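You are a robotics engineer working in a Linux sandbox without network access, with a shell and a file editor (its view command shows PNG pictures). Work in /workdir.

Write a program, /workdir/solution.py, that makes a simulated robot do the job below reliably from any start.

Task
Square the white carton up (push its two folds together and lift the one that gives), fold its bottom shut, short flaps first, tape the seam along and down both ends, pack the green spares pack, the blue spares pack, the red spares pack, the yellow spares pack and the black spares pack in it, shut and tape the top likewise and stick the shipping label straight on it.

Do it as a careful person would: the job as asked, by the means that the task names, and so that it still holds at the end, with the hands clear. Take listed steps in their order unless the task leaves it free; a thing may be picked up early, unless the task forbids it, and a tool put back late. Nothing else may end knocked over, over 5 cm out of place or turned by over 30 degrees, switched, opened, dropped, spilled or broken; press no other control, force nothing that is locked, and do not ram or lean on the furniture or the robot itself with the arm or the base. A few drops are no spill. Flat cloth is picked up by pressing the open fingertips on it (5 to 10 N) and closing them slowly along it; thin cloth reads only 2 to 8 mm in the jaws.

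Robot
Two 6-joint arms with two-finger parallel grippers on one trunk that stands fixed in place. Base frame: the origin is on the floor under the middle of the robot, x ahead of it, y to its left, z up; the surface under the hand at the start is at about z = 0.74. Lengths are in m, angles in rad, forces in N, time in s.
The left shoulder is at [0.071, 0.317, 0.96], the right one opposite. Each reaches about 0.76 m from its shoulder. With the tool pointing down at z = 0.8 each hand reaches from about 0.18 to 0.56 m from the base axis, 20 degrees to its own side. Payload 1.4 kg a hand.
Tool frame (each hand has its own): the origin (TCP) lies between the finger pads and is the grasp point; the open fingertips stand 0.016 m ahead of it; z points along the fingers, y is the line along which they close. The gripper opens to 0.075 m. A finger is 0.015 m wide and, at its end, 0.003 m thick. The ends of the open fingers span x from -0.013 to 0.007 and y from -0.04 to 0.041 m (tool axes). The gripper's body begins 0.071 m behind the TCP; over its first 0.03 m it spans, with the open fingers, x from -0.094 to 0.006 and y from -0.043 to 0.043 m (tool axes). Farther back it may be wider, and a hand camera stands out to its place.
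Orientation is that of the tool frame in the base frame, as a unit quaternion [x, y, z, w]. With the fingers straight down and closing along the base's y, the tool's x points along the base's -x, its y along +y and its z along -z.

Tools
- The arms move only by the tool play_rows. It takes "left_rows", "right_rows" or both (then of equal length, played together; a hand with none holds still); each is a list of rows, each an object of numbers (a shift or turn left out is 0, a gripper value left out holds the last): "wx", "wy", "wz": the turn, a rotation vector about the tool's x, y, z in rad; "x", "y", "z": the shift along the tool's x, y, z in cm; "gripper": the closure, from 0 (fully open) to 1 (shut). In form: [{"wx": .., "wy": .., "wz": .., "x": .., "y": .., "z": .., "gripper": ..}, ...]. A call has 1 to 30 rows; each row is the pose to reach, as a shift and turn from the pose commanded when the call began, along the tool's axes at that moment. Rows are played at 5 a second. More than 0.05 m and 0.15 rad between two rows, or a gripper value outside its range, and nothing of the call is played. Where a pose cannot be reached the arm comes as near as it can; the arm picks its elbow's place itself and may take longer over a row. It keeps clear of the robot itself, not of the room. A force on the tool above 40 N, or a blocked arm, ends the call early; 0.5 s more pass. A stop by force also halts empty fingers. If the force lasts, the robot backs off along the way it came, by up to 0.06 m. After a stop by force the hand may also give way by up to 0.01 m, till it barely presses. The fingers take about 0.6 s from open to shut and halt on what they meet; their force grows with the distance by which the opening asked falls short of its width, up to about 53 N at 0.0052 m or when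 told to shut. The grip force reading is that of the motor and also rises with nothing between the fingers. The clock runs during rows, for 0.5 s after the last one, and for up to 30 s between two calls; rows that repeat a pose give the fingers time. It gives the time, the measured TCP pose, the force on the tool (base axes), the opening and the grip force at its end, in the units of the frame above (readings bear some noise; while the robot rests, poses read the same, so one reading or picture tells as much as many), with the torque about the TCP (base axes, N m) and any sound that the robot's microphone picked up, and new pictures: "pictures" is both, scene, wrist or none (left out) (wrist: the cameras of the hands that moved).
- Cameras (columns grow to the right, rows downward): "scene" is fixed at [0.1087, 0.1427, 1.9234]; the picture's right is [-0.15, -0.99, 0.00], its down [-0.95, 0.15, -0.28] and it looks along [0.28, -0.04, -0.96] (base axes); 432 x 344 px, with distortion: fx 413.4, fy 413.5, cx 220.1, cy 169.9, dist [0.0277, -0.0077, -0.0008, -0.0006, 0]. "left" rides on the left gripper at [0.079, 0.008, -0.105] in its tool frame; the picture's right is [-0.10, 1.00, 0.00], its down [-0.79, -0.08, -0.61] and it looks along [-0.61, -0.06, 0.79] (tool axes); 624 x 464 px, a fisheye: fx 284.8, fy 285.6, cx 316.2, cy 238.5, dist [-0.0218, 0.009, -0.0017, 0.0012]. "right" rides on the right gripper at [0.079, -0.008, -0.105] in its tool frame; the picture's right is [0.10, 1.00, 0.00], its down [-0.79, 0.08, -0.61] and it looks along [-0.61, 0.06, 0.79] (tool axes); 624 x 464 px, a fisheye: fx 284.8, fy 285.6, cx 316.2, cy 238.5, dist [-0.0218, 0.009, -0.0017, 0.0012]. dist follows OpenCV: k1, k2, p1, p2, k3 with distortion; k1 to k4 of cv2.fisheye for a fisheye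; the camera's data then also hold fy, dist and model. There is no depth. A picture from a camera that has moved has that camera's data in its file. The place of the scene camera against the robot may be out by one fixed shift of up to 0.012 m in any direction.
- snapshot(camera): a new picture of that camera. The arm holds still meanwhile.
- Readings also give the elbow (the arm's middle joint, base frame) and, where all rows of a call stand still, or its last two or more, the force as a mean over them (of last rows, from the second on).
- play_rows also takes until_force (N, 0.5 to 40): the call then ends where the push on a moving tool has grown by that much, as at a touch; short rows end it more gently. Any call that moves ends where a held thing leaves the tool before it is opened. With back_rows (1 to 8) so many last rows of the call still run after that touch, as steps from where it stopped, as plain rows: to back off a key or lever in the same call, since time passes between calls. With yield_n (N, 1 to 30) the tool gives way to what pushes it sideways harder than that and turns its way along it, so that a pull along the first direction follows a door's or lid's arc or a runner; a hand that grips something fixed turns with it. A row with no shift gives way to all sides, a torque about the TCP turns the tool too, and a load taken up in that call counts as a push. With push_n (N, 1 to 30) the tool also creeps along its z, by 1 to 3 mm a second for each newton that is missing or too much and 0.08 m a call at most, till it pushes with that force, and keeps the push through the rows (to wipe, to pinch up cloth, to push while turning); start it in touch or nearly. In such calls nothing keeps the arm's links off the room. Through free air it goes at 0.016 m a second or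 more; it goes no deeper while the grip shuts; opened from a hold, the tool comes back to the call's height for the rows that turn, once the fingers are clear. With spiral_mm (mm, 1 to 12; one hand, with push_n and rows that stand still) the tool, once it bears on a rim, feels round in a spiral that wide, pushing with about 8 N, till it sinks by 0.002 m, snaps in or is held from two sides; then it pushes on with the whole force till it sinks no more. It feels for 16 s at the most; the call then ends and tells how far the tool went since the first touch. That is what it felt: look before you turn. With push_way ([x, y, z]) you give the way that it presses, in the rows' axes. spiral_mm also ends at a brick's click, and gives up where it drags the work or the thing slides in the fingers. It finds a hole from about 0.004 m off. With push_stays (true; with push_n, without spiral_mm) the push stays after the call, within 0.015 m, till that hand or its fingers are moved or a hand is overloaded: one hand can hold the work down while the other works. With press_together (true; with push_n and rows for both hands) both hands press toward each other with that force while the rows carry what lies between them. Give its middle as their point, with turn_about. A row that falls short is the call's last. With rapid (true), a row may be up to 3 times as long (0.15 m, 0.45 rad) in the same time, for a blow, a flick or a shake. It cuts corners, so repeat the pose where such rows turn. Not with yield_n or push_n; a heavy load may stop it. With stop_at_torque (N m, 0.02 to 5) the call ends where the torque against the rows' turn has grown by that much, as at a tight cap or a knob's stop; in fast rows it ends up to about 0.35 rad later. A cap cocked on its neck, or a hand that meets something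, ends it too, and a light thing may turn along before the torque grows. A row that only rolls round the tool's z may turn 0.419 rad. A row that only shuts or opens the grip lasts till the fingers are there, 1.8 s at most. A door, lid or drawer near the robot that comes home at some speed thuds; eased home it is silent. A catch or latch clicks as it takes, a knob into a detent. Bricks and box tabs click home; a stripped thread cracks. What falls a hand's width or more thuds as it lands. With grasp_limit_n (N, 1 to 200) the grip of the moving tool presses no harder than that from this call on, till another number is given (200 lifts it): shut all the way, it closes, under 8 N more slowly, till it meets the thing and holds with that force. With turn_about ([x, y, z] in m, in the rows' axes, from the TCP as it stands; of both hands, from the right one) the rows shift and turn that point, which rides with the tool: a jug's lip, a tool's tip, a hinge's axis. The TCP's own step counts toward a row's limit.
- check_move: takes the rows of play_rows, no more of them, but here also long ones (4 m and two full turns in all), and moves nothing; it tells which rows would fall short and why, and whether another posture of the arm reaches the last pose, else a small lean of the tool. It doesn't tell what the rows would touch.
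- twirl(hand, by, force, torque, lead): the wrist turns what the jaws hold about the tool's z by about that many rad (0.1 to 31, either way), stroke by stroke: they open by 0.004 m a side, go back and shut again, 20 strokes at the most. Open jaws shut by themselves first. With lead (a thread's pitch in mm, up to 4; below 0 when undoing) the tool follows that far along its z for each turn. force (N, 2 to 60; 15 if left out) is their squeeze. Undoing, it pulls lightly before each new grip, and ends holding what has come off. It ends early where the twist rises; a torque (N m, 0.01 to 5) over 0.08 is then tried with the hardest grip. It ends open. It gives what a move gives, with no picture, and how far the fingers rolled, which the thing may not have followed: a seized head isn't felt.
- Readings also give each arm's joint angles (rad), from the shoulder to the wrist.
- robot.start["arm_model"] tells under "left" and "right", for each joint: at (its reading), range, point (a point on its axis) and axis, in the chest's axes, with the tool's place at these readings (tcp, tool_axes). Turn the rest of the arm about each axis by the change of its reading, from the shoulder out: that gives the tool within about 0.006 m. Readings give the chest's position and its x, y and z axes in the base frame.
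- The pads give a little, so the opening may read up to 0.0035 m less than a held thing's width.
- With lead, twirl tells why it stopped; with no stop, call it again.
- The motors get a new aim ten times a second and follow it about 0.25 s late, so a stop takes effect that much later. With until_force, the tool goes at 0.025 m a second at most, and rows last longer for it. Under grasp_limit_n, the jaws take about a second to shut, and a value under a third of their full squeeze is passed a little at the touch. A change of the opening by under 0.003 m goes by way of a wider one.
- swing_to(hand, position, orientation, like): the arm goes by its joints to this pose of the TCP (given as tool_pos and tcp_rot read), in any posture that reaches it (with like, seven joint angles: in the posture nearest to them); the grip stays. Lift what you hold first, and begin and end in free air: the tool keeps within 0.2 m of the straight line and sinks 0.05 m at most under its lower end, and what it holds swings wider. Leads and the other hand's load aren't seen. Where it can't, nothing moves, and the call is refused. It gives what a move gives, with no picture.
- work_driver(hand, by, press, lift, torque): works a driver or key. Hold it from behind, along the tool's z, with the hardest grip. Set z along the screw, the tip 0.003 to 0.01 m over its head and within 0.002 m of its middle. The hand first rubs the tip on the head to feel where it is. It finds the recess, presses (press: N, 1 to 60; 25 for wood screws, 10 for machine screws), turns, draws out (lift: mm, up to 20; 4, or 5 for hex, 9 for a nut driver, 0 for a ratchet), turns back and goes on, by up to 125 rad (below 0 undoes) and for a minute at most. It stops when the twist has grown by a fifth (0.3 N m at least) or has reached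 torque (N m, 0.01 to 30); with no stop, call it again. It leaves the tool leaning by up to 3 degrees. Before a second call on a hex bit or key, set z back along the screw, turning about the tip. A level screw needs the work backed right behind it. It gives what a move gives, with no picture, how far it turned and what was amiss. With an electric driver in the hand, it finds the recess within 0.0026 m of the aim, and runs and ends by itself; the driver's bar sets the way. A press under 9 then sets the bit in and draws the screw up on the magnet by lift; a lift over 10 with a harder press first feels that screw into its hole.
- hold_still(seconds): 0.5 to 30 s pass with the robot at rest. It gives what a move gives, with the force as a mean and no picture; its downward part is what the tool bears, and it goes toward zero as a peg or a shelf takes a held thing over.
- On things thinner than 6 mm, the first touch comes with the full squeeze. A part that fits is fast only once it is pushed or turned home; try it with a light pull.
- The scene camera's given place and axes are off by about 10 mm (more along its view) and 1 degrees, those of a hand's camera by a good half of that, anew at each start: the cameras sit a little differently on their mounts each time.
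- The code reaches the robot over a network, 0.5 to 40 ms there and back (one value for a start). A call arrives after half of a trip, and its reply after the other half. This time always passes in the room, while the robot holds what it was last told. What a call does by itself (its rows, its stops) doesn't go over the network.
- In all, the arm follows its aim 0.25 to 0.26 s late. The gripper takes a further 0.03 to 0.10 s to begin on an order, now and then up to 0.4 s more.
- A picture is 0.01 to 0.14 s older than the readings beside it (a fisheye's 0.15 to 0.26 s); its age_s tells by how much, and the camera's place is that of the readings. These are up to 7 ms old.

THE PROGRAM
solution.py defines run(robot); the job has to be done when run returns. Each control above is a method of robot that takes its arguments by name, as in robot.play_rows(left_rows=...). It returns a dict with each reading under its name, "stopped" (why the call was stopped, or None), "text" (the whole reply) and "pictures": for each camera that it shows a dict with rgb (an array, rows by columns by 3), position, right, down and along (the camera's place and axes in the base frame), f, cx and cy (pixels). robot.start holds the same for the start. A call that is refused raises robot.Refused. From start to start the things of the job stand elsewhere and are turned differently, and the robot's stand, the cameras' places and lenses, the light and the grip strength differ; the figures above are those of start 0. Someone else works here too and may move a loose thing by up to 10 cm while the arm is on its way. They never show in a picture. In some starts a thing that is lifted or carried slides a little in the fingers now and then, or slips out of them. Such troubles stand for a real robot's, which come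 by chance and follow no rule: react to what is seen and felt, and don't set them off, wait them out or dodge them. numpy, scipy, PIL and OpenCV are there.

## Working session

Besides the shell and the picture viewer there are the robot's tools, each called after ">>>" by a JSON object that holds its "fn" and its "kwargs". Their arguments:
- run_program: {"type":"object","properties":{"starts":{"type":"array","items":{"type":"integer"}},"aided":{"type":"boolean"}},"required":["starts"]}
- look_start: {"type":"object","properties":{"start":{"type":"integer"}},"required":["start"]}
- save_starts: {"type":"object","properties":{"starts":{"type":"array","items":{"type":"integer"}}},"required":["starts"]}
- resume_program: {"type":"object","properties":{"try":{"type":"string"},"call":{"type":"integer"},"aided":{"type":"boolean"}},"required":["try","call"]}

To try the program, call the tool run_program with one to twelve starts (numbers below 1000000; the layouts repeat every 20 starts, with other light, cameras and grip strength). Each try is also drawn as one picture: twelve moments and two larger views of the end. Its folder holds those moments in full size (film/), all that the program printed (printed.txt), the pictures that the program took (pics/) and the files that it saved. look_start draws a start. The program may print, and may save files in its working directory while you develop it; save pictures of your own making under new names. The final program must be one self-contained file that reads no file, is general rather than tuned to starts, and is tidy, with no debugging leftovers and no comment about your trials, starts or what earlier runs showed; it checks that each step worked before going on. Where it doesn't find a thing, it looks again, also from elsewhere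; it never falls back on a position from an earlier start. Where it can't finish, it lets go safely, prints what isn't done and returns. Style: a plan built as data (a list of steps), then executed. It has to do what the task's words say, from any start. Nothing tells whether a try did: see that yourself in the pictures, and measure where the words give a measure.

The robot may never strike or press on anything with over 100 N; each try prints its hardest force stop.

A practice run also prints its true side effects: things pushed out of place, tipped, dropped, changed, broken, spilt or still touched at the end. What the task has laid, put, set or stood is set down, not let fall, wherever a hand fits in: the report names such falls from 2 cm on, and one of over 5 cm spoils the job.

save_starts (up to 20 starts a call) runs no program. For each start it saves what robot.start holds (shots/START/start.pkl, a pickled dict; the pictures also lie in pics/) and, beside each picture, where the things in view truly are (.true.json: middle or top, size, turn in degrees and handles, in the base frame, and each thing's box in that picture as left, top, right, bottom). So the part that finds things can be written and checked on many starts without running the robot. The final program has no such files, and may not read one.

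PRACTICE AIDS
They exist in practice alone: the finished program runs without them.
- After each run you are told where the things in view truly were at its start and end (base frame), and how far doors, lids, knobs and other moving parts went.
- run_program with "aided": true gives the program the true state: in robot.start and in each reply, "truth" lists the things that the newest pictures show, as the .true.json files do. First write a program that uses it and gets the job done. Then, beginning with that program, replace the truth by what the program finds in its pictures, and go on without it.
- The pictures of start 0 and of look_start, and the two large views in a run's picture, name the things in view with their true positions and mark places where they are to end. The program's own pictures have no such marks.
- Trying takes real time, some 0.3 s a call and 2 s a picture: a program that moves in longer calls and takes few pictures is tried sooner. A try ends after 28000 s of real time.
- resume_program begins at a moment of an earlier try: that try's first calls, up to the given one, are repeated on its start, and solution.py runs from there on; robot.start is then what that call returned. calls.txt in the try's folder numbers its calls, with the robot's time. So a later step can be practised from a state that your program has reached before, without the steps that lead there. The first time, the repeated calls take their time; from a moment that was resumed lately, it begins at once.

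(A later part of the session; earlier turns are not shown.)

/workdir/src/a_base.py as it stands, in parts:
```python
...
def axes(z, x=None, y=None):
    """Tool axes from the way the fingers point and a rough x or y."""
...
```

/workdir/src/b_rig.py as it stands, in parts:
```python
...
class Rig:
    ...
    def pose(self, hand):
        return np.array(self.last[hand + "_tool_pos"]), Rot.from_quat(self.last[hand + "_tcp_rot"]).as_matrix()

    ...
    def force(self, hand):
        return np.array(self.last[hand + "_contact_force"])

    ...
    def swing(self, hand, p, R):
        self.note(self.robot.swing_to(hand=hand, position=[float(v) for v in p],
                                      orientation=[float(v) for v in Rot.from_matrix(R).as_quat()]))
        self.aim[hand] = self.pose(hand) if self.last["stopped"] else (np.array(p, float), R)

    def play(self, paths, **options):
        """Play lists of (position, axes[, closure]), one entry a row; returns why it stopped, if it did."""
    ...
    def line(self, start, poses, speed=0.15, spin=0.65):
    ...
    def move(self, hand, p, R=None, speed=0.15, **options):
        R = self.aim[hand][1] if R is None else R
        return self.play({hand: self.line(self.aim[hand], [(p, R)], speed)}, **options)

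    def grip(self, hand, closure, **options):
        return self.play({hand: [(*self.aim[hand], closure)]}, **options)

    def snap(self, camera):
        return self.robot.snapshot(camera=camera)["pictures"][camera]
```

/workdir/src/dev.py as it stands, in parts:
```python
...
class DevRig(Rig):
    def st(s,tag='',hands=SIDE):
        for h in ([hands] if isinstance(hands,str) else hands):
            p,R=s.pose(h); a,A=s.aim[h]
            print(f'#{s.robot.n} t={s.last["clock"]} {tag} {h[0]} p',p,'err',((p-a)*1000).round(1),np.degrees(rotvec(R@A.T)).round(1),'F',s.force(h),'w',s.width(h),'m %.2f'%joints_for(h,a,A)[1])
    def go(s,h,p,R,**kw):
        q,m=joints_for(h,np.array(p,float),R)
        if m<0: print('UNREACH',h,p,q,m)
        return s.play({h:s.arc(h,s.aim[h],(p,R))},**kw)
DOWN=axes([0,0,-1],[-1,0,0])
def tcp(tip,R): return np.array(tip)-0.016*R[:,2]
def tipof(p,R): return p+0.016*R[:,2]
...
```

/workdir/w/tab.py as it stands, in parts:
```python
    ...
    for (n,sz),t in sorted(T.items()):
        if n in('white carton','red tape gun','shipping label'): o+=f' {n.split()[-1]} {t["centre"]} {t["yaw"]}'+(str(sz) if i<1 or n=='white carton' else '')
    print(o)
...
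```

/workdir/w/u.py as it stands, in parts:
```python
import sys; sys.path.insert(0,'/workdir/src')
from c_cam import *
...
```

View /workdir/w/a.png

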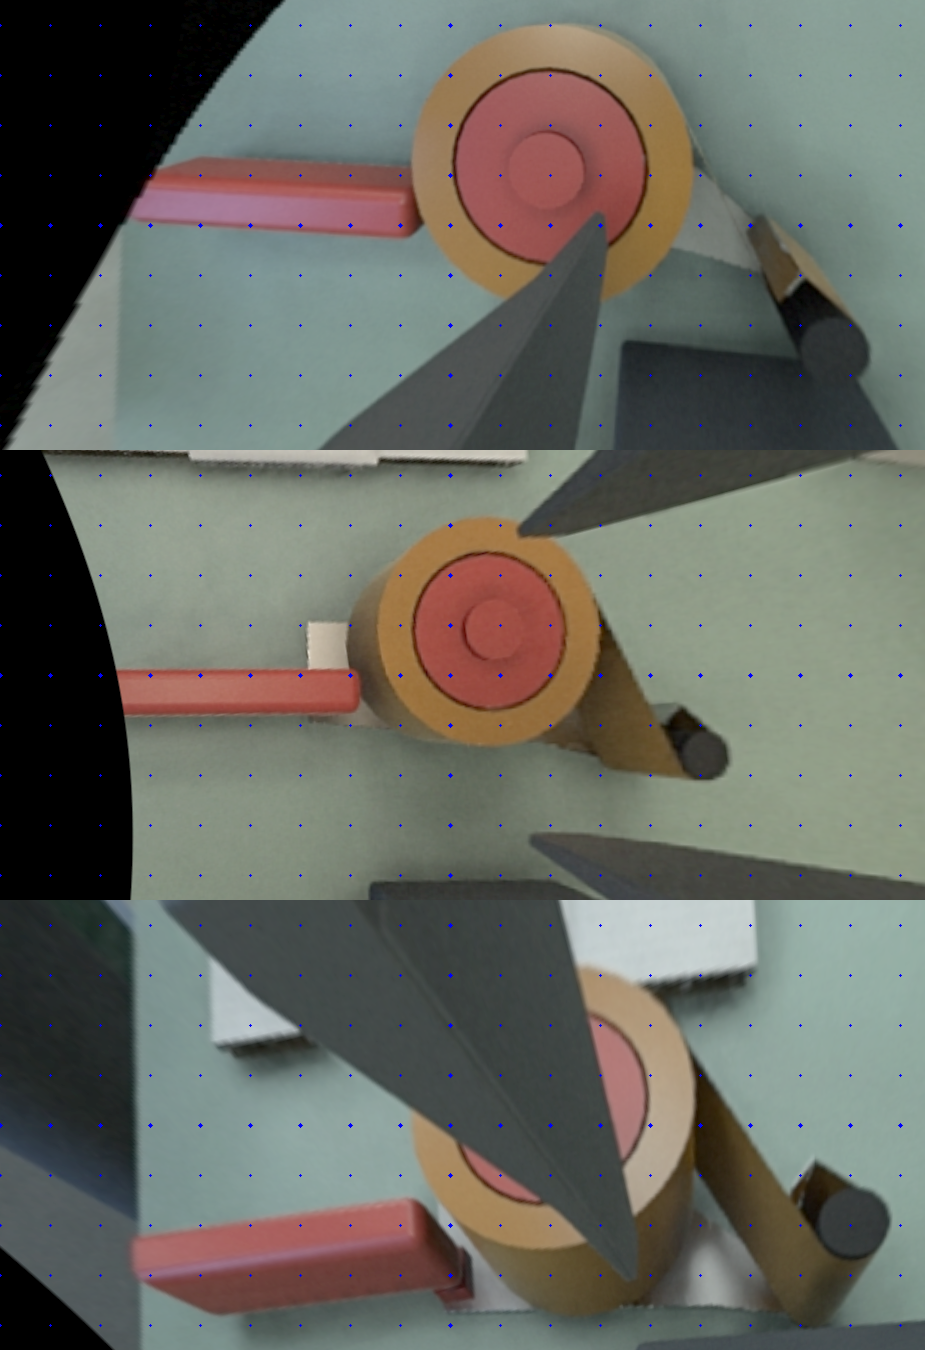

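```bash
cd /workdir; cat > solution.py <<'E'
import sys; sys.path.insert(0,'/workdir/src')
from dev import *
@session
def run(S,g):
    g.swing('right',[0.3,-0.3,0.95],DOWN); g.swing('left',[0.3,0.4,0.95],DOWN)
    h=np.array([0.337,-0.276,0.772])
    g.go('right',h+[0,0,.06],DOWN); g.move('right',h,speed=.05); g.grip('right',1); g.move('right',h+[0,0,.15])
    ROL=np.array([-0.216,-0.024,0.0])
    def gun(y,z,gam):
        u=np.array([0,np.sin(rad(gam)),-np.cos(rad(gam))]); R=axes([1,0,0.08],-u)
        return np.array([0.42,y,z])-R@ROL,R
    g.go('right',*gun(-0.2,0.9,30)); g.go('right',*gun(-0.12,0.82,-20)); g.st('','right')
    RL=axes([0,-.5,-1],[0,1,0]); g.grip('left',0)
    g.go('left',tcp([0.38,0.2,0.775],RL),RL); g.move('left',tcp([0.38,0.2,0.73],RL),speed=.015,until_force=10);g.move('left',g.aim['left'][0]-[0,0,.006])
    def rep(t): 
        T=S.T.get('red tape gun',{}); print(S.n,t,T.get('centre'),T.get('foot_top_z'),T.get('tilt'),g.force('right'),g.pose('right')[0]+g.pose('right')[1]@ROL, [k for k in S.T if 'tape' in k])
    g.snap('scene'); g.snap('left'); rep('')
    g.move('right',*gun(-0.12,0.75,-20),speed=.02,until_force=8); rep('touch'); print(g.last['text'][-300:])
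    z=(g.aim['right'][0]+g.aim['right'][1]@ROL)[2]-.008
    g.move('right',*gun(-0.12,z,-20),speed=.02); rep('press');g.snap('left')
    for y in [-.09,-.06,-.02]:
        g.move('right',*gun(y,z,-20),speed=.04); rep(y)
    g.snap('scene'); g.snap('left')
    g.move('right',*gun(0.02,z+.04,-20),speed=.04); rep('air'); g.snap('scene'); g.snap('left'); print(g.last['text'][-300:])
E
```

```text
(no output)
```

>>> {"fn": "run_program", "kwargs": {"starts": [19], "aided": true}}

```text
start 19: the program ran to its end; ended at 37 s after 26 calls; force stops 0; side effects: ship carton left is still touched; ship gun is still touched; picture: runs/015_start19/film.png
truly, at the start (base frame, m): white carton middle [0.4, 0.14, 0.742], turned -90.0 degrees; spares pack middle [0.382, 0.518, 0.76], turned -97.0 degrees; white carton inside top [0.355, 0.14, 0.828], turned -90.0 degrees; spares pack middle [0.264, 0.4, 0.756], turned -23.0 degrees; spares pack middle [0.488, 0.441, 0.753], turned -74.0 degrees; spares pack middle [0.598, 0.386, 0.755], turned 80.0 degrees; spares pack middle [0.48, 0.308, 0.752], turned 174.0 degrees; shipping label middle [0.505, -0.405, 0.815], turned -90.0 degrees; white carton back bottom flap middle [0.306, -0.03, 0.752], turned to 0.0 degrees (shut 90.0, open 0.0); white carton back wall middle [0.4, -0.03, 0.752], turned to 178.0 degrees (shut 90.0, open 0.0); white carton front bottom flap middle [0.306, 0.14, 0.742], turned to 0.0 degrees (shut 90.0, open 0.0); white carton left bottom flap middle [0.31, 0.175, 0.749], turned to 0.0 degrees (shut 90.0, open 0.0); white carton back top flap middle [0.494, -0.03, 0.752], turned to 0.0 degrees (shut 90.0, open 0.0); white carton left wall middle [0.4, 0.175, 0.749],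 turned to 2.0 degrees (shut 90.0, open 0.0); white carton front top flap middle [0.494, 0.14, 0.742], turned to 0.0 degrees (shut 90.0, open 0.0); white carton left top flap middle [0.49, 0.175, 0.749], turned to 0.0 degrees (shut 90.0, open 0.0)
truly, at the end (base frame, m): white carton middle [0.4, 0.14, 0.742], turned -90.0 degrees; spares pack middle [0.382, 0.518, 0.76], turned -97.0 degrees; white carton inside top [0.356, 0.14, 0.828], turned -90.0 degrees; spares pack middle [0.264, 0.4, 0.756], turned -23.0 degrees; spares pack middle [0.488, 0.441, 0.753], turned -74.0 degrees; spares pack middle [0.598, 0.386, 0.755], turned 80.0 degrees; spares pack middle [0.48, 0.308, 0.752], turned 174.0 degrees; shipping label middle [0.505, -0.405, 0.815], turned -90.0 degrees; white carton left wall middle [0.4, 0.175, 0.748], turned to 2.0 degrees (shut 90.0, open 0.0); white carton left bottom flap middle [0.31, 0.175, 0.748], turned to 0.0 degrees (shut 90.0, open 0.0); red tape gun middle [0.465, -0.177, 0.897], turned -97.0 degrees; white carton front bottom flap middle [0.306, 0.14, 0.742], turned to 0.0 degrees (shut 90.0, open 0.0); white carton left top flap middle [0.49, 0.175, 0.748], turned to 0.0 degrees (shut 90.0, open 0.0); white carton front top flap middle [0.494, 0.14, 0.742], turned to 0.1 degrees (shut 90.0, open 0.0); white carton back top flap middle [0.494, -0.03, 0.752], turned to 0.0 degrees (shut 90.0, open 0.0); white carton back wall middle [0.4, -0.03, 0.752], turned to 178.0 degrees (shut 90.0, open 0.0)
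truly, parts that move: white carton back bottom flap turns from 90 (shut) to 0 (open) degrees: 0 at the start, 0 to 0 on the way, 0 at the end; white carton back wall turns from 90 (shut) to 0 (open) degrees: 178 at the start, 178 to 178 on the way, 178 at the end; white carton front bottom flap turns from 90 (shut) to 0 (open) degrees: 0 at the start, 0 to 0 on the way, 0 at the end; white carton left bottom flap turns from 90 (shut) to 0 (open) degrees: 0 at the start, 0 to 0 on the way, 0 at the end; white carton back top flap turns from 90 (shut) to 0 (open) degrees: 0 at the start, 0 to 0 on the way, 0 at the end; white carton left wall turns from 90 (shut) to 0 (open) degrees: 2 at the start, 2 to 2 on the way, 2 at the end; white carton front top flap turns from 90 (shut) to 0 (open) degrees: 0 at the start, 0 to 0.1 on the way, 0.1 at the end; white carton left top flap turns from 90 (shut) to 0 (open) degrees: 0 at the start, 0 to 0 on the way, 0 at the end
UNREACH right [ 0.406 -0.329  1.074] [-0.038 -0.253  2.969 -1.225 -0.038 -2.614] -0.5635779048630014
UNREACH right [ 0.403 -0.068  1.03 ] [ 0.875  0.396  2.635 -1.584  0.871  2.696] -0.6462617810911051
#9 t=19.7  r p [ 0.489 -0.108  1.043] err [ 86.1 -39.6  12.7] [-50.   19.3   6.8] F [-1.6 -1.3 -3.7] w 0.0217 m -0.65
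15  [0.496, -0.19, 1.005] [0.901, 1.108] 66 [-0.1  0.2 -2.1] [ 0.461 -0.304  0.943] ['red tape gun']
16 touch [0.476, -0.243, 0.951] [0.846, 1.056] 63 [ 2.8  1.8 -4. ] [ 0.437 -0.358  0.891] ['red tape gun']
force: 52.1
right_joint angles: [0.354, -0.047, 0.0, 2.581, -0.571, 1.878, 2.049]
right_elbow: [0.0668, -0.297, 1.224]
right joints allow a turn about the tool's z of: [0.0, -4.014]
chest position: [-0.0004, -0.0002, 0.96]
chest axes: [[1.0, 0.0, 0.0002], [0.0, 1.0, 0.0001], [-0.0002, -0.0001, 1.0]]
17 press [0.474, -0.248, 0.948] [0.842, 1.054] 63 [ 0.3  1.1 -2.8] [ 0.435 -0.363  0.887] ['red tape gun']
19 -0.09 [0.468, -0.228, 0.927] [0.824, 1.03] 63 [ 0.6  0.  -2.1] [ 0.432 -0.343  0.868] ['red tape gun']
20 -0.06 [0.463, -0.211, 0.907] [0.805, 1.008] 64 [ 0.6 -0.6 -0.9] [ 0.427 -0.326  0.848] ['red tape gun']
21 -0.02 [0.462, -0.202, 0.896] [0.795, 0.997] 65 [-0.2 -0.3 -0.7] [ 0.427 -0.318  0.837] ['red tape gun']
24 air [0.465, -0.177, 0.897] [0.798, 0.996] 66 [-2.9 -2.3 -1.8] [ 0.432 -0.294  0.839] ['red tape gun']
oached as far as the arm can: row 5 (row 5: joint 6 at its end (1 is at the shoulder); short by 0.009 m and 0.017 rad)
right joints allow a turn about the tool's z of: [0.0, -4.189]
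chest position: [-0.0004, -0.0002, 0.96]
chest axes: [[1.0, 0.0, 0.0002], [0.0, 1.0, 0.0001], [-0.0002, -0.0001, 1.0]]
real 38
```

```bash
cd /workdir; cat > solution.py <<'E'
import sys; sys.path.insert(0,'/workdir/src')
from dev import *
@session
def run(S,g):
    RL=rx(rad(-45))@DOWN; RR=rx(rad(45))@DOWN
    X=0.40
    zl,zr=0.743,0.7425
    def pose(t,R,F):
        p=tcp(t,R); k=p-R@[CRANK,0,HAND]; Q=cv2.Rodrigues(np.cross(np.array(t)-k,F)/10)[0]
        return k+Q@(p-k)+np.array(F)*0.0007,Q@R
    g.snap('scene')
    def rep(t): print(S.n,t,'lw',round(180-S.T['back wall']['now'],1),S.T['back wall']['pivot'],'F',g.force('right'),'p',tipof(*g.pose('right'))[1:])
    def step(a,f,sp=.08,tilt=30,lift=0):
        d=np.array([0,-.24-.17*np.cos(rad(a)),.17*np.sin(rad(a))+lift]); L=np.array([X,.13,zl+.001])
        g.play({'right':g.line(g.aim['right'],[pose(L+d,rx(rad(tilt))@DOWN,np.array([0,.3,-1])*f)],sp)}); rep(a)
    g.play({h:g.line(g.aim[h],[(g.aim[h][0]-[0,.13,0],g.aim[h][1])],.05) for h in SIDE}); rep('shift')
    step(95,6)
    g.move('left',g.aim['left'][0]+[0,.05,.03]); g.move('left',[.35,.42,.92],DOWN); rep('left away')
    for a in [105,115,125,135,145]: step(a,6,.04)
    g.snap('scene'); g.snap('right')
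    for a in [130,115,100,85,70]: step(a,0,lift=.02)
    g.move('right',[.35,-.25,.97],DOWN); g.snap('scene'); rep('free')
E
```

```text
(no output)
```

>>> {"fn": "resume_program", "kwargs": {"try": "013_start19", "call": 26, "aided": true}}

```text
start 19: the program ran to its end; ended at 59 s after 19 calls; force stops 0; side effects: none; picture: runs/016_start19/film.png
truly, at the start (base frame, m): white carton middle [0.4, 0.14, 0.742], turned -90.0 degrees; spares pack middle [0.382, 0.518, 0.76], turned -97.0 degrees; white carton inside top [0.355, 0.14, 0.828], turned -90.0 degrees; spares pack middle [0.264, 0.4, 0.756], turned -23.0 degrees; spares pack middle [0.488, 0.441, 0.753], turned -74.0 degrees; spares pack middle [0.598, 0.386, 0.755], turned 80.0 degrees; spares pack middle [0.48, 0.308, 0.752], turned 174.0 degrees; shipping label middle [0.505, -0.405, 0.815], turned -90.0 degrees; white carton back bottom flap middle [0.306, -0.03, 0.752], turned to 0.0 degrees (shut 90.0, open 0.0); white carton back wall middle [0.4, -0.03, 0.752], turned to 178.0 degrees (shut 90.0, open 0.0); white carton front bottom flap middle [0.306, 0.14, 0.742], turned to 0.0 degrees (shut 90.0, open 0.0); white carton left bottom flap middle [0.31, 0.175, 0.749], turned to 0.0 degrees (shut 90.0, open 0.0); white carton back top flap middle [0.494, -0.03, 0.752], turned to 0.0 degrees (shut 90.0, open 0.0); white carton left wall middle [0.4, 0.175, 0.749], turned to 2.0 degrees (shut 90.0, open 0.0); white carton front top flap middle [0.494, 0.14, 0.742], turned to 0.0 degrees (shut 90.0, open 0.0); white carton left top flap middle [0.49, 0.175, 0.749], turned to 0.0 degrees (shut 90.0, open 0.0)
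truly, at the end (base frame, m): white carton middle [0.404, 0.093, 0.742], turned -88.0 degrees; spares pack middle [0.382, 0.518, 0.76], turned -97.0 degrees; white carton inside top [0.36, 0.091, 0.828], turned -88.0 degrees; spares pack middle [0.264, 0.4, 0.756], turned -23.0 degrees; spares pack middle [0.488, 0.441, 0.753], turned -74.0 degrees; spares pack middle [0.598, 0.386, 0.755], turned 80.0 degrees; spares pack middle [0.481, 0.291, 0.752], turned 179.0 degrees; shipping label middle [0.505, -0.405, 0.815], turned -90.0 degrees; white carton right bottom flap middle [0.323, -0.106, 0.782], turned to -0.0 degrees (shut 90.0, open 0.0); white carton back bottom flap middle [0.317, -0.06, 0.826], turned to 0.0 degrees (shut 90.0, open 0.0); white carton right wall middle [0.413, -0.102, 0.782], turned to 28.2 degrees (shut 90.0, open 0.0); white carton back wall middle [0.411, -0.056, 0.826], turned to 151.8 degrees (shut 90.0, open 0.0); red tape gun middle [0.294, -0.396, 0.769], turned -90.0 degrees; white carton right top flap middle [0.502, -0.098, 0.782], turned to -0.0 degrees (shut 90.0, open 0.0); white carton back top flap middle [0.504, -0.052, 0.826], turned to 0.1 degrees (shut 90.0, open 0.0); white carton left wall middle [0.402, 0.139, 0.786], turned to 28.2 degrees (shut 90.0, open 0.0)
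truly, parts that move: white carton back bottom flap turns from 90 (shut) to 0 (open) degrees: 0 at the start, 0 to 0 on the way, 0 at the end; white carton back wall turns from 90 (shut) to 0 (open) degrees: 178 at the start, 83.9 to 178 on the way, 151.8 at the end; white carton front bottom flap turns from 90 (shut) to 0 (open) degrees: 0 at the start, 0 to 0.9 on the way, 0.9 at the end; white carton left bottom flap turns from 90 (shut) to 0 (open) degrees: 0 at the start, 0 to 0 on the way, 0 at the end; white carton back top flap turns from 90 (shut) to 0 (open) degrees: 0 at the start, 0 to 0.1 on the way, 0.1 at the end; white carton left wall turns from 90 (shut) to 0 (open) degrees: 2 at the start, 2 to 96.1 on the way, 28.2 at the end; white carton front top flap turns from 90 (shut) to 0 (open) degrees: 0 at the start, 0 to 0.4 on the way, 0.4 at the end; white carton left top flap turns from 90 (shut) to 0 (open) degrees: 0 at the start, 0 to 0 on the way, 0 at the end
2 shift lw 93.7 [0.406, -0.104, 0.915] F [ 2.6 -1.1 -1.5] p [-0.105  0.909]
3 95 lw 96.1 [0.409, -0.097, 0.916] F [-2.7 -1.1  0.2] p [-0.096  0.908]
5 left away lw 34.5 [0.415, -0.175, 0.84] F [-2.2 -0.7 -0.3] p [-0.099  0.906]
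6 105 lw 34.5 [0.415, -0.175, 0.84] F [-4.2 -1.6  0.5] p [-0.069  0.902]
7 115 lw 34.5 [0.415, -0.175, 0.84] F [-4.1 -1.7 -0.3] p [-0.042  0.892]
8 125 lw 34.5 [0.415, -0.175, 0.84] F [-5.1 -2.1  0.3] p [-0.016  0.877]
9 135 lw 34.5 [0.415, -0.175, 0.84] F [-4.2 -2.1  0.4] p [0.007 0.859]
10 145 lw 28.2 [0.416, -0.176, 0.824] F [-4.1 -2.5  0.2] p [0.025 0.835]
13 130 lw 28.2 [0.416, -0.176, 0.824] F [ 0.4  1.1 -1.5] p [-0.001  0.891]
14 115 lw 28.2 [0.416, -0.176, 0.824] F [3.3 1.8 0.1] p [-0.037  0.917]
15 100 lw 28.2 [0.416, -0.176, 0.824] F [4.6 0.7 0.4] p [-0.081  0.929]
16 85 lw 28.2 [0.416, -0.176, 0.824] F [ 3.8 -0.2 -0.7] p [-0.127  0.931]
17 70 lw 28.2 [0.416, -0.176, 0.824] F [ 4.2 -0.8 -0.6] p [-0.169  0.922]
19 free lw 28.2 [0.416, -0.176, 0.824] F [ 3.3 -0.1  1.4] p [-0.246  0.953]
real 16
```

```bash
cd /workdir; ls; ls src w runs; wc -l src/*.py; cat src/a_base.py src/b_rig.py
```

```text
pics
runs
shots
solution.py
src
start0
w
runs:
002_start1
003_start7
004_start19
005_start19
006_start19
007_start19
008_start19
009_start19
010_start19
011_start8
012_start19
013_start19
014_start19
015_start19
016_start19

src:
__pycache__
a_base.py
b_rig.py
c_cam.py
dev.py

w:
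a.png
all.png
c.py
m.py
ortho.py
s0.png
t.py
tab.py
u.py
   93 src/a_base.py
   89 src/b_rig.py
   55 src/c_cam.py
   68 src/dev.py
  305 total
import numpy as np
import cv2
from scipy.spatial.transform import Rotation as Rot

UP = np.array([0.0, 0.0, 1.0])
TABLE = 0.74
SIDE = {"left": 1.0, "right": -1.0}
UPPER, FORE, FORE_BEND, WRIST, HAND, CRANK = 0.264, 0.2522, 0.2401, 0.074, 0.1663, 0.044
Q_LOW = np.array([-2.5, -1.53, 0.27, -1.53, -1.53, -2.05])
Q_HIGH = np.array([2.5, 2.05, 3.05, 1.53, 1.53, 2.05])
rad = np.radians


def unit(v):
    v = np.asarray(v, float)
    return v / np.linalg.norm(v)


def rot(axis, angle):
    return cv2.Rodrigues(unit(axis) * float(angle))[0]


def rx(a):
    c, s = np.cos(a), np.sin(a)
    return np.array([[1, 0, 0], [0, c, -s], [0, s, c]])


def ry(a):
    c, s = np.cos(a), np.sin(a)
    return np.array([[c, 0, s], [0, 1, 0], [-s, 0, c]])


def rz(a):
    c, s = np.cos(a), np.sin(a)
    return np.array([[c, -s, 0], [s, c, 0], [0, 0, 1]])


def rotvec(R):
    return Rot.from_matrix(R).as_rotvec()


def wrap(a, period=2 * np.pi):
    return (a + period / 2) % period - period / 2


def axes(z, x=None, y=None):
    """Tool axes from the way the fingers point and a rough x or y."""
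    z = unit(z)
    if x is None:
        x = np.cross(y, z)
    x = unit(np.asarray(x, float) - z * np.dot(x, z))
    return np.c_[x, np.cross(z, x), z]


def arm_base(hand):
    return np.array([0.06, 0.3 * SIDE[hand], 0.96])


def arm_points(hand, q):
    """Shoulder, elbow, two wrist points and TCP, and the tool's axes."""
    turn = rz(q[0])
    shoulder = arm_base(hand) + turn[:, 0] * 0.02
    elbow = shoulder + turn @ ry(q[1])[:, 2] * UPPER
    wrist = elbow + turn @ ry(q[1] + q[2] - FORE_BEND)[:, 2] * FORE
    R = turn @ ry(q[1] + q[2] + q[3])
    knuckle = wrist + R[:, 2] * WRIST
    R = R @ rx(q[4]) @ rz(q[5])
    return np.array([shoulder, elbow, wrist, knuckle, knuckle + R @ [CRANK, 0, HAND]]), R


def joints_for(hand, p, R):
    """Joint angles for a tool pose, and their least margin to a limit (below 0: out of reach)."""
    w = p - R @ [CRANK, 0, HAND] - arm_base(hand)
    yaw = np.arctan2(w[1], w[0])
    M = rz(-yaw) @ R
    pitch = np.arctan2(M[0, 2], M[2, 2]) % (2 * np.pi)
    if pitch > 1.75 * np.pi:
        pitch -= 2 * np.pi
    lean = -np.arcsin(np.clip(M[1, 2], -1, 1))
    roll = np.arctan2(M[1, 0], M[1, 1])
    r = np.hypot(w[0], w[1]) - 0.02 - WRIST * np.sin(pitch)
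    h = w[2] - WRIST * np.cos(pitch)
    c = (r * r + h * h - UPPER ** 2 - FORE ** 2) / (2 * UPPER * FORE)
    bend = np.arccos(np.clip(c, -1, 1))
    lift = np.arctan2(r, h) - np.arctan2(FORE * np.sin(bend), UPPER + FORE * np.cos(bend))
    q = np.array([yaw, lift, bend + FORE_BEND, pitch - lift - bend - FORE_BEND, lean, roll])
    return q, min(np.min(q - Q_LOW), np.min(Q_HIGH - q)) - max(c - 1, 0) * 3


def read_joints(hand, reply):
    a = np.array(reply[hand + "_joint angles"])
    s = -SIDE[hand]
    return np.array([s * a[0], a[1], a[3], a[4], s * (a[5] - np.pi / 2), s * a[6]])
import re
from a_base import *


class Rig:
    """The two arms, moved in the base frame; keeps track of the commanded poses."""

    def __init__(self, robot):
        self.robot = robot
        self.last = robot.start
        self.aim = {h: self.pose(h) for h in SIDE}

    def pose(self, hand):
        return np.array(self.last[hand + "_tool_pos"]), Rot.from_quat(self.last[hand + "_tcp_rot"]).as_matrix()

    def width(self, hand):
        return self.last[hand + "_gripper_width"]

    def force(self, hand):
        return np.array(self.last[hand + "_contact_force"])

    def note(self, reply):
        self.last = reply

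    def swing(self, hand, p, R):
        self.note(self.robot.swing_to(hand=hand, position=[float(v) for v in p],
                                      orientation=[float(v) for v in Rot.from_matrix(R).as_quat()]))
        self.aim[hand] = self.pose(hand) if self.last["stopped"] else (np.array(p, float), R)

    def play(self, paths, **options):
        """Play lists of (position, axes[, closure]), one entry a row; returns why it stopped, if it did."""
        n = max(len(path) for path in paths.values())
        paths = {h: list(path) + [path[-1]] * (n - len(path)) for h, path in paths.items()}
        for first in range(0, n, 30):
            rows = {}
            for hand, path in paths.items():
                p0, R0 = self.aim[hand]
                rows[hand + "_rows"] = []
                for p, R, *closure in path[first:first + 30]:
                    values = [*(100 * R0.T @ (p - p0)), *rotvec(R0.T @ R), *closure]
                    rows[hand + "_rows"].append(dict(zip(("x", "y", "z", "wx", "wy", "wz", "gripper"), map(float, values))))
            self.note(self.robot.play_rows(**rows, **options))
            for hand, path in paths.items():
                self.aim[hand] = self.aim_after(hand, [self.aim[hand]] + path[first:first + 30])
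            if self.last["stopped"]:
                return self.last["stopped"]
        return None

    def aim_after(self, hand, path):
        why = self.last["stopped"]
        if not why:
            return tuple(path[-1][:2])
        row = re.search(r"row (\d+)", why)
        if not row or "row's line" not in why:
            return self.pose(hand)
        (a, A, *_), (b, B, *_) = path[int(row[1]) - 1], path[int(row[1])]
        share = np.dot(self.pose(hand)[0] - a, b - a) / max(np.dot(b - a, b - a), 1e-9)
        return a + share * (b - a), A @ cv2.Rodrigues(rotvec(A.T @ B) * np.clip(share, 0, 1))[0]

    def line(self, start, poses, speed=0.15, spin=0.65):
        path = []
        p0, R0 = start
        for p, R in poses:
            p = np.asarray(p, float)
            turn = rotvec(R0.T @ R)
            n = int(max(1, np.ceil(5 * np.linalg.norm(p - p0) / speed - 1e-6), np.ceil(5 * np.linalg.norm(turn) / spin - 1e-6)))
            path += [(p0 + (p - p0) * k / n, R0 @ cv2.Rodrigues(turn * k / n)[0]) for k in range(1, n + 1)]
            p0, R0 = p, R
        return path

    def arc(self, hand, start, pose):
        """A path that is straight in the joint angles."""
        q0, q1 = joints_for(hand, *start)[0], joints_for(hand, np.asarray(pose[0], float), pose[1])[0]
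        for n in range(1, 200):
            path = [(P[-1], R) for P, R in (arm_points(hand, q0 + (q1 - q0) * k / n) for k in range(n + 1))]
            if all(np.linalg.norm(a[0] - b[0]) < 0.045 and np.trace(a[1].T @ b[1]) > 1 + 2 * np.cos(0.14)
                   for a, b in zip(path, path[1:])):
                break
        return self.line(start, path[1:], 0.24, 0.72)

    def move(self, hand, p, R=None, speed=0.15, **options):
        R = self.aim[hand][1] if R is None else R
        return self.play({hand: self.line(self.aim[hand], [(p, R)], speed)}, **options)

    def grip(self, hand, closure, **options):
        return self.play({hand: [(*self.aim[hand], closure)]}, **options)

    def snap(self, camera):
        return self.robot.snapshot(camera=camera)["pictures"][camera]
```

```bash
cd /workdir; cat src/c_cam.py src/dev.py solution.py; cat w/m.py w/c.py w/u.py w/tab.py
```

```text
from a_base import *


class Camera:
    """A picture with its lens and its place in the base frame."""

    def __init__(self, picture):
        self.rgb = np.ascontiguousarray(picture["rgb"])
        self.p = np.array(picture["position"], float)
        u, _, vt = np.linalg.svd(np.c_[picture["right"], picture["down"], picture["along"]])
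        self.R = u @ vt
        self.f = np.array([picture["f"], picture.get("fy", picture["f"])])
        self.c = np.array([picture["cx"], picture["cy"]])
        self.k = np.r_[picture.get("dist", []), np.zeros(5)][:5]
        self.fisheye = picture.get("model") == "fisheye"

    def pixels(self, points):
        v = (np.asarray(points, float) - self.p) @ self.R
        k = self.k
        if self.fisheye:
            r = np.hypot(v[..., 0], v[..., 1]) + 1e-12
            t = np.arctan2(r, v[..., 2])
            t2 = t * t
            n = v[..., :2] * (t * (1 + t2 * (k[0] + t2 * (k[1] + t2 * (k[2] + t2 * k[3])))) / r)[..., None]
        else:
            x, y = v[..., 0] / v[..., 2], v[..., 1] / v[..., 2]
            r2 = x * x + y * y
            s = 1 + r2 * (k[0] + r2 * (k[1] + r2 * k[4]))
            n = np.stack([x * s + 2 * k[2] * x * y + k[3] * (r2 + 2 * x * x),
                          y * s + 2 * k[3] * x * y + k[2] * (r2 + 2 * y * y)], -1)
        return n * self.f + self.c

    def rays(self, pixels):
        pixels = np.asarray(pixels, float)
        n = ((pixels - self.c) / self.f).reshape(-1, 2)
        k = self.k
        if self.fisheye:
            d = np.linalg.norm(n, axis=1) + 1e-12
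            t = d
            for _ in range(6):
                t2 = t * t
                t = d / (1 + t2 * (k[0] + t2 * (k[1] + t2 * (k[2] + t2 * k[3]))))
            v = np.c_[n * (np.sin(t) / d)[:, None], np.cos(t)]
        else:
            v = np.c_[cv2.undistortPoints(n[:, None], np.eye(3), k)[:, 0], np.ones(len(n))]
            v /= np.linalg.norm(v, axis=1)[:, None]
        return (v @ self.R.T).reshape(pixels.shape[:-1] + (3,))

    def on_level(self, pixels, z):
        d = self.rays(pixels)
        return self.p + d * ((z - self.p[2]) / d[..., 2])[..., None]

    def sample(self, points, image=None):
        uv = self.pixels(points).astype(np.float32)
        return cv2.remap(self.rgb if image is None else image, uv[..., 0], uv[..., 1], cv2.INTER_LINEAR)
from b_rig import *
import time,pickle
np.set_printoptions(precision=3,suppress=True,linewidth=200)
class Spy:
    """wraps robot: logs and keeps truth"""
    def __init__(s,robot,verbose=True):
        s.r=robot; s.start=robot.start; s.Refused=robot.Refused; s.T={}; s.n=0; s.verbose=verbose; s.log=[]; s.upd(robot.start); s.t0=time.time()
    def upd(s,r):
        for t in r.get('truth',[]):
            n=t['name'].replace('white carton ','')
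            if n=='spares pack': n={0.09:'green',0.085:'blue',0.075:'red',0.062:'yellow',0.06:'black'}.get(max(t['size']),n)
            t['n']=s.n; s.T[n]=t
    def __getattr__(s,name):
        def f(**kw):
            r=getattr(s.r,name)(**kw); s.n+=1; s.upd(r)
            s.log.append((s.n,name,kw,{k:v for k,v in r.items() if k not in('pictures','text')}))
            if r.get('stopped') and 'as was asked' not in r['stopped']: print(f'  #{s.n} STOP',r['stopped'][:110])
            for k in r:
                if 'sound' in k or 'heard' in k or 'short' in k: print(f'  #{s.n}',k,r[k])
            return r
        return f
    def ang(s):
        o=''
        for n,t in sorted(s.T.items()):
            if 'now' in t: o+=' '+''.join(w[0] for w in n.split())+f"={t['now']:.0f}"+('' if t['n']==s.n else '?')
        return o
    def show(s,*names):
        for n in names:
            t=s.T.get(n)
            if t: print('   ',n,{k:v for k,v in t.items() if k in('centre','top','yaw','tilt','pivot','axis','now')},'' if t['n']==s.n else 'STALE')
    def save(s): pickle.dump(s.log,open('log.pkl','wb'))
class DevRig(Rig):
    def st(s,tag='',hands=SIDE):
        for h in ([hands] if isinstance(hands,str) else hands):
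            p,R=s.pose(h); a,A=s.aim[h]
            print(f'#{s.robot.n} t={s.last["clock"]} {tag} {h[0]} p',p,'err',((p-a)*1000).round(1),np.degrees(rotvec(R@A.T)).round(1),'F',s.force(h),'w',s.width(h),'m %.2f'%joints_for(h,a,A)[1])
    def go(s,h,p,R,**kw):
        q,m=joints_for(h,np.array(p,float),R)
        if m<0: print('UNREACH',h,p,q,m)
        return s.play({h:s.arc(h,s.aim[h],(p,R))},**kw)
DOWN=axes([0,0,-1],[-1,0,0])
def tcp(tip,R): return np.array(tip)-0.016*R[:,2]
def tipof(p,R): return p+0.016*R[:,2]
def resync(g):
    for h in SIDE: g.swing(h,*g.pose(h))
import glob,os,functools,traceback
def session(fn):
    """decorator: builds spy and rig, restores the commanded poses on resume, saves logs"""
    def run(robot):
        S=Spy(robot); g=DevRig(S); marks=[]
        key=lambda r:np.r_[r['clock']*.01,r['left_tool_pos'],r['right_tool_pos']]
        if robot.start.get('clock',0)>0:
            best=(9,None)
            for f in sorted(glob.glob('/workdir/runs/*/aims.pkl'))[-40:]:
                for k,a in pickle.load(open(f,'rb')):
                    d=np.abs(k-key(robot.start)).max()
                    if d<=best[0]: best=(d,a)
            if best[0]<.003: g.aim=dict(best[1])
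            else: print('NO AIM',best[0])
        for name in('play','swing'):
            def w(*a,_f=getattr(g,name),**k):
                r=_f(*a,**k); marks.append((key(g.last),dict(g.aim))); return r
            setattr(g,name,w)
        try: fn(S,g)
        except Exception: print(traceback.format_exc()[-900:])
        finally:
            pickle.dump(marks,open('aims.pkl','wb')); S.save(); print('real',round(time.time()-S.t0))
    return run
import sys; sys.path.insert(0,'/workdir/src')
from dev import *
@session
def run(S,g):
    RL=rx(rad(-45))@DOWN; RR=rx(rad(45))@DOWN
    X=0.40
    zl,zr=0.743,0.7425
    def pose(t,R,F):
        p=tcp(t,R); k=p-R@[CRANK,0,HAND]; Q=cv2.Rodrigues(np.cross(np.array(t)-k,F)/10)[0]
        return k+Q@(p-k)+np.array(F)*0.0007,Q@R
    g.snap('scene')
    def rep(t): print(S.n,t,'lw',round(180-S.T['back wall']['now'],1),S.T['back wall']['pivot'],'F',g.force('right'),'p',tipof(*g.pose('right'))[1:])
    def step(a,f,sp=.08,tilt=30,lift=0):
        d=np.array([0,-.24-.17*np.cos(rad(a)),.17*np.sin(rad(a))+lift]); L=np.array([X,.13,zl+.001])
        g.play({'right':g.line(g.aim['right'],[pose(L+d,rx(rad(tilt))@DOWN,np.array([0,.3,-1])*f)],sp)}); rep(a)
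    g.play({h:g.line(g.aim[h],[(g.aim[h][0]-[0,.13,0],g.aim[h][1])],.05) for h in SIDE}); rep('shift')
    step(95,6)
    g.move('left',g.aim['left'][0]+[0,.05,.03]); g.move('left',[.35,.42,.92],DOWN); rep('left away')
    for a in [105,115,125,135,145]: step(a,6,.04)
    g.snap('scene'); g.snap('right')
    for a in [130,115,100,85,70]: step(a,0,lift=.02)
    g.move('right',[.35,-.25,.97],DOWN); g.snap('scene'); rep('free')
#!/usr/bin/env python3
"""montage: m.py out cols scale files..."""
import sys,cv2,numpy as np,os
out,cols,sc=sys.argv[1],int(sys.argv[2]),float(sys.argv[3])
ims=[]
for f in sys.argv[4:]:
    im=cv2.imread(f)
    if im is None: continue
    W=int(624*sc);H=int(464*sc)
    s=min(W/im.shape[1],H/im.shape[0])
    im=cv2.resize(im,None,fx=s,fy=s,interpolation=cv2.INTER_CUBIC if s>1 else cv2.INTER_AREA)
    c=np.zeros((H,W,3),np.uint8); c[:im.shape[0],:im.shape[1]]=im[:H,:W]
    cv2.putText(c,os.path.basename(f)[:-4],(3,14),0,.5,(0,255,255),1)
    ims.append(c)
while len(ims)%cols: ims.append(ims[0]*0)
cv2.imwrite(out,np.vstack([np.hstack(ims[i:i+cols]) for i in range(0,len(ims),cols)]))
#!/usr/bin/env python3
"""crops: c.py out cols size file:x:y:half[:rot] ..."""
import sys,cv2,numpy as np,os
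out,cols,S=sys.argv[1],int(sys.argv[2]),int(sys.argv[3]); ims=[]
for a in sys.argv[4:]:
    f,x,y,h,*r=a.split(':'); im=cv2.imread(f); x,y,h=float(x),float(y),float(h); s=S/2/h
    c=cv2.warpAffine(im,np.array([[s,0,S/2-s*x],[0,s,S/2-s*y]]),(S,S),flags=cv2.INTER_CUBIC)
    c=(255*(c/255.)**.7).astype(np.uint8)
    if r: c=c[::-1,::-1].copy()
    cv2.putText(c,os.path.basename(f)[:-4],(3,14),0,.5,(0,255,255),1); ims.append(c)
while len(ims)%cols: ims.append(ims[0]*0)
cv2.imwrite(out,np.vstack([np.hstack(ims[i:i+cols]) for i in range(0,len(ims),cols)]))
import sys; sys.path.insert(0,'/workdir/src')
from c_cam import *
import json,pickle,glob,os
np.set_printoptions(precision=4,suppress=True,linewidth=200)
def cam(f):
    d=json.load(open(f[:-4]+'.json')); d['rgb']=cv2.imread(f)[...,::-1]; return Camera(d)
import json,pickle,numpy as np
for i in range(20):
    T={}
    for c in ['scene','left','right']:
        for t in json.load(open(f'shots/{i}/pics/000_{c}.true.json'))['things']:
            T[(t['name'],tuple(t.get('size',[])))]=t
    s=pickle.load(open(f'shots/{i}/start.pkl','rb'))
    o=f'{i:2d} cam {s["pictures"]["scene"]["position"].round(2)} '
    for (n,sz),t in sorted(T.items()):
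        if n in('white carton','red tape gun','shipping label'): o+=f' {n.split()[-1]} {t["centre"]} {t["yaw"]}'+(str(sz) if i<1 or n=='white carton' else '')
    print(o)
    print('     ',[(t['centre'][:2],t['yaw']) for (n,sz),t in sorted(T.items()) if n=='spares pack'], set(sz for (n,sz) in T if n=='spares pack') if i<3 else '')
    if i<3: print([n for n,_ in T])
```

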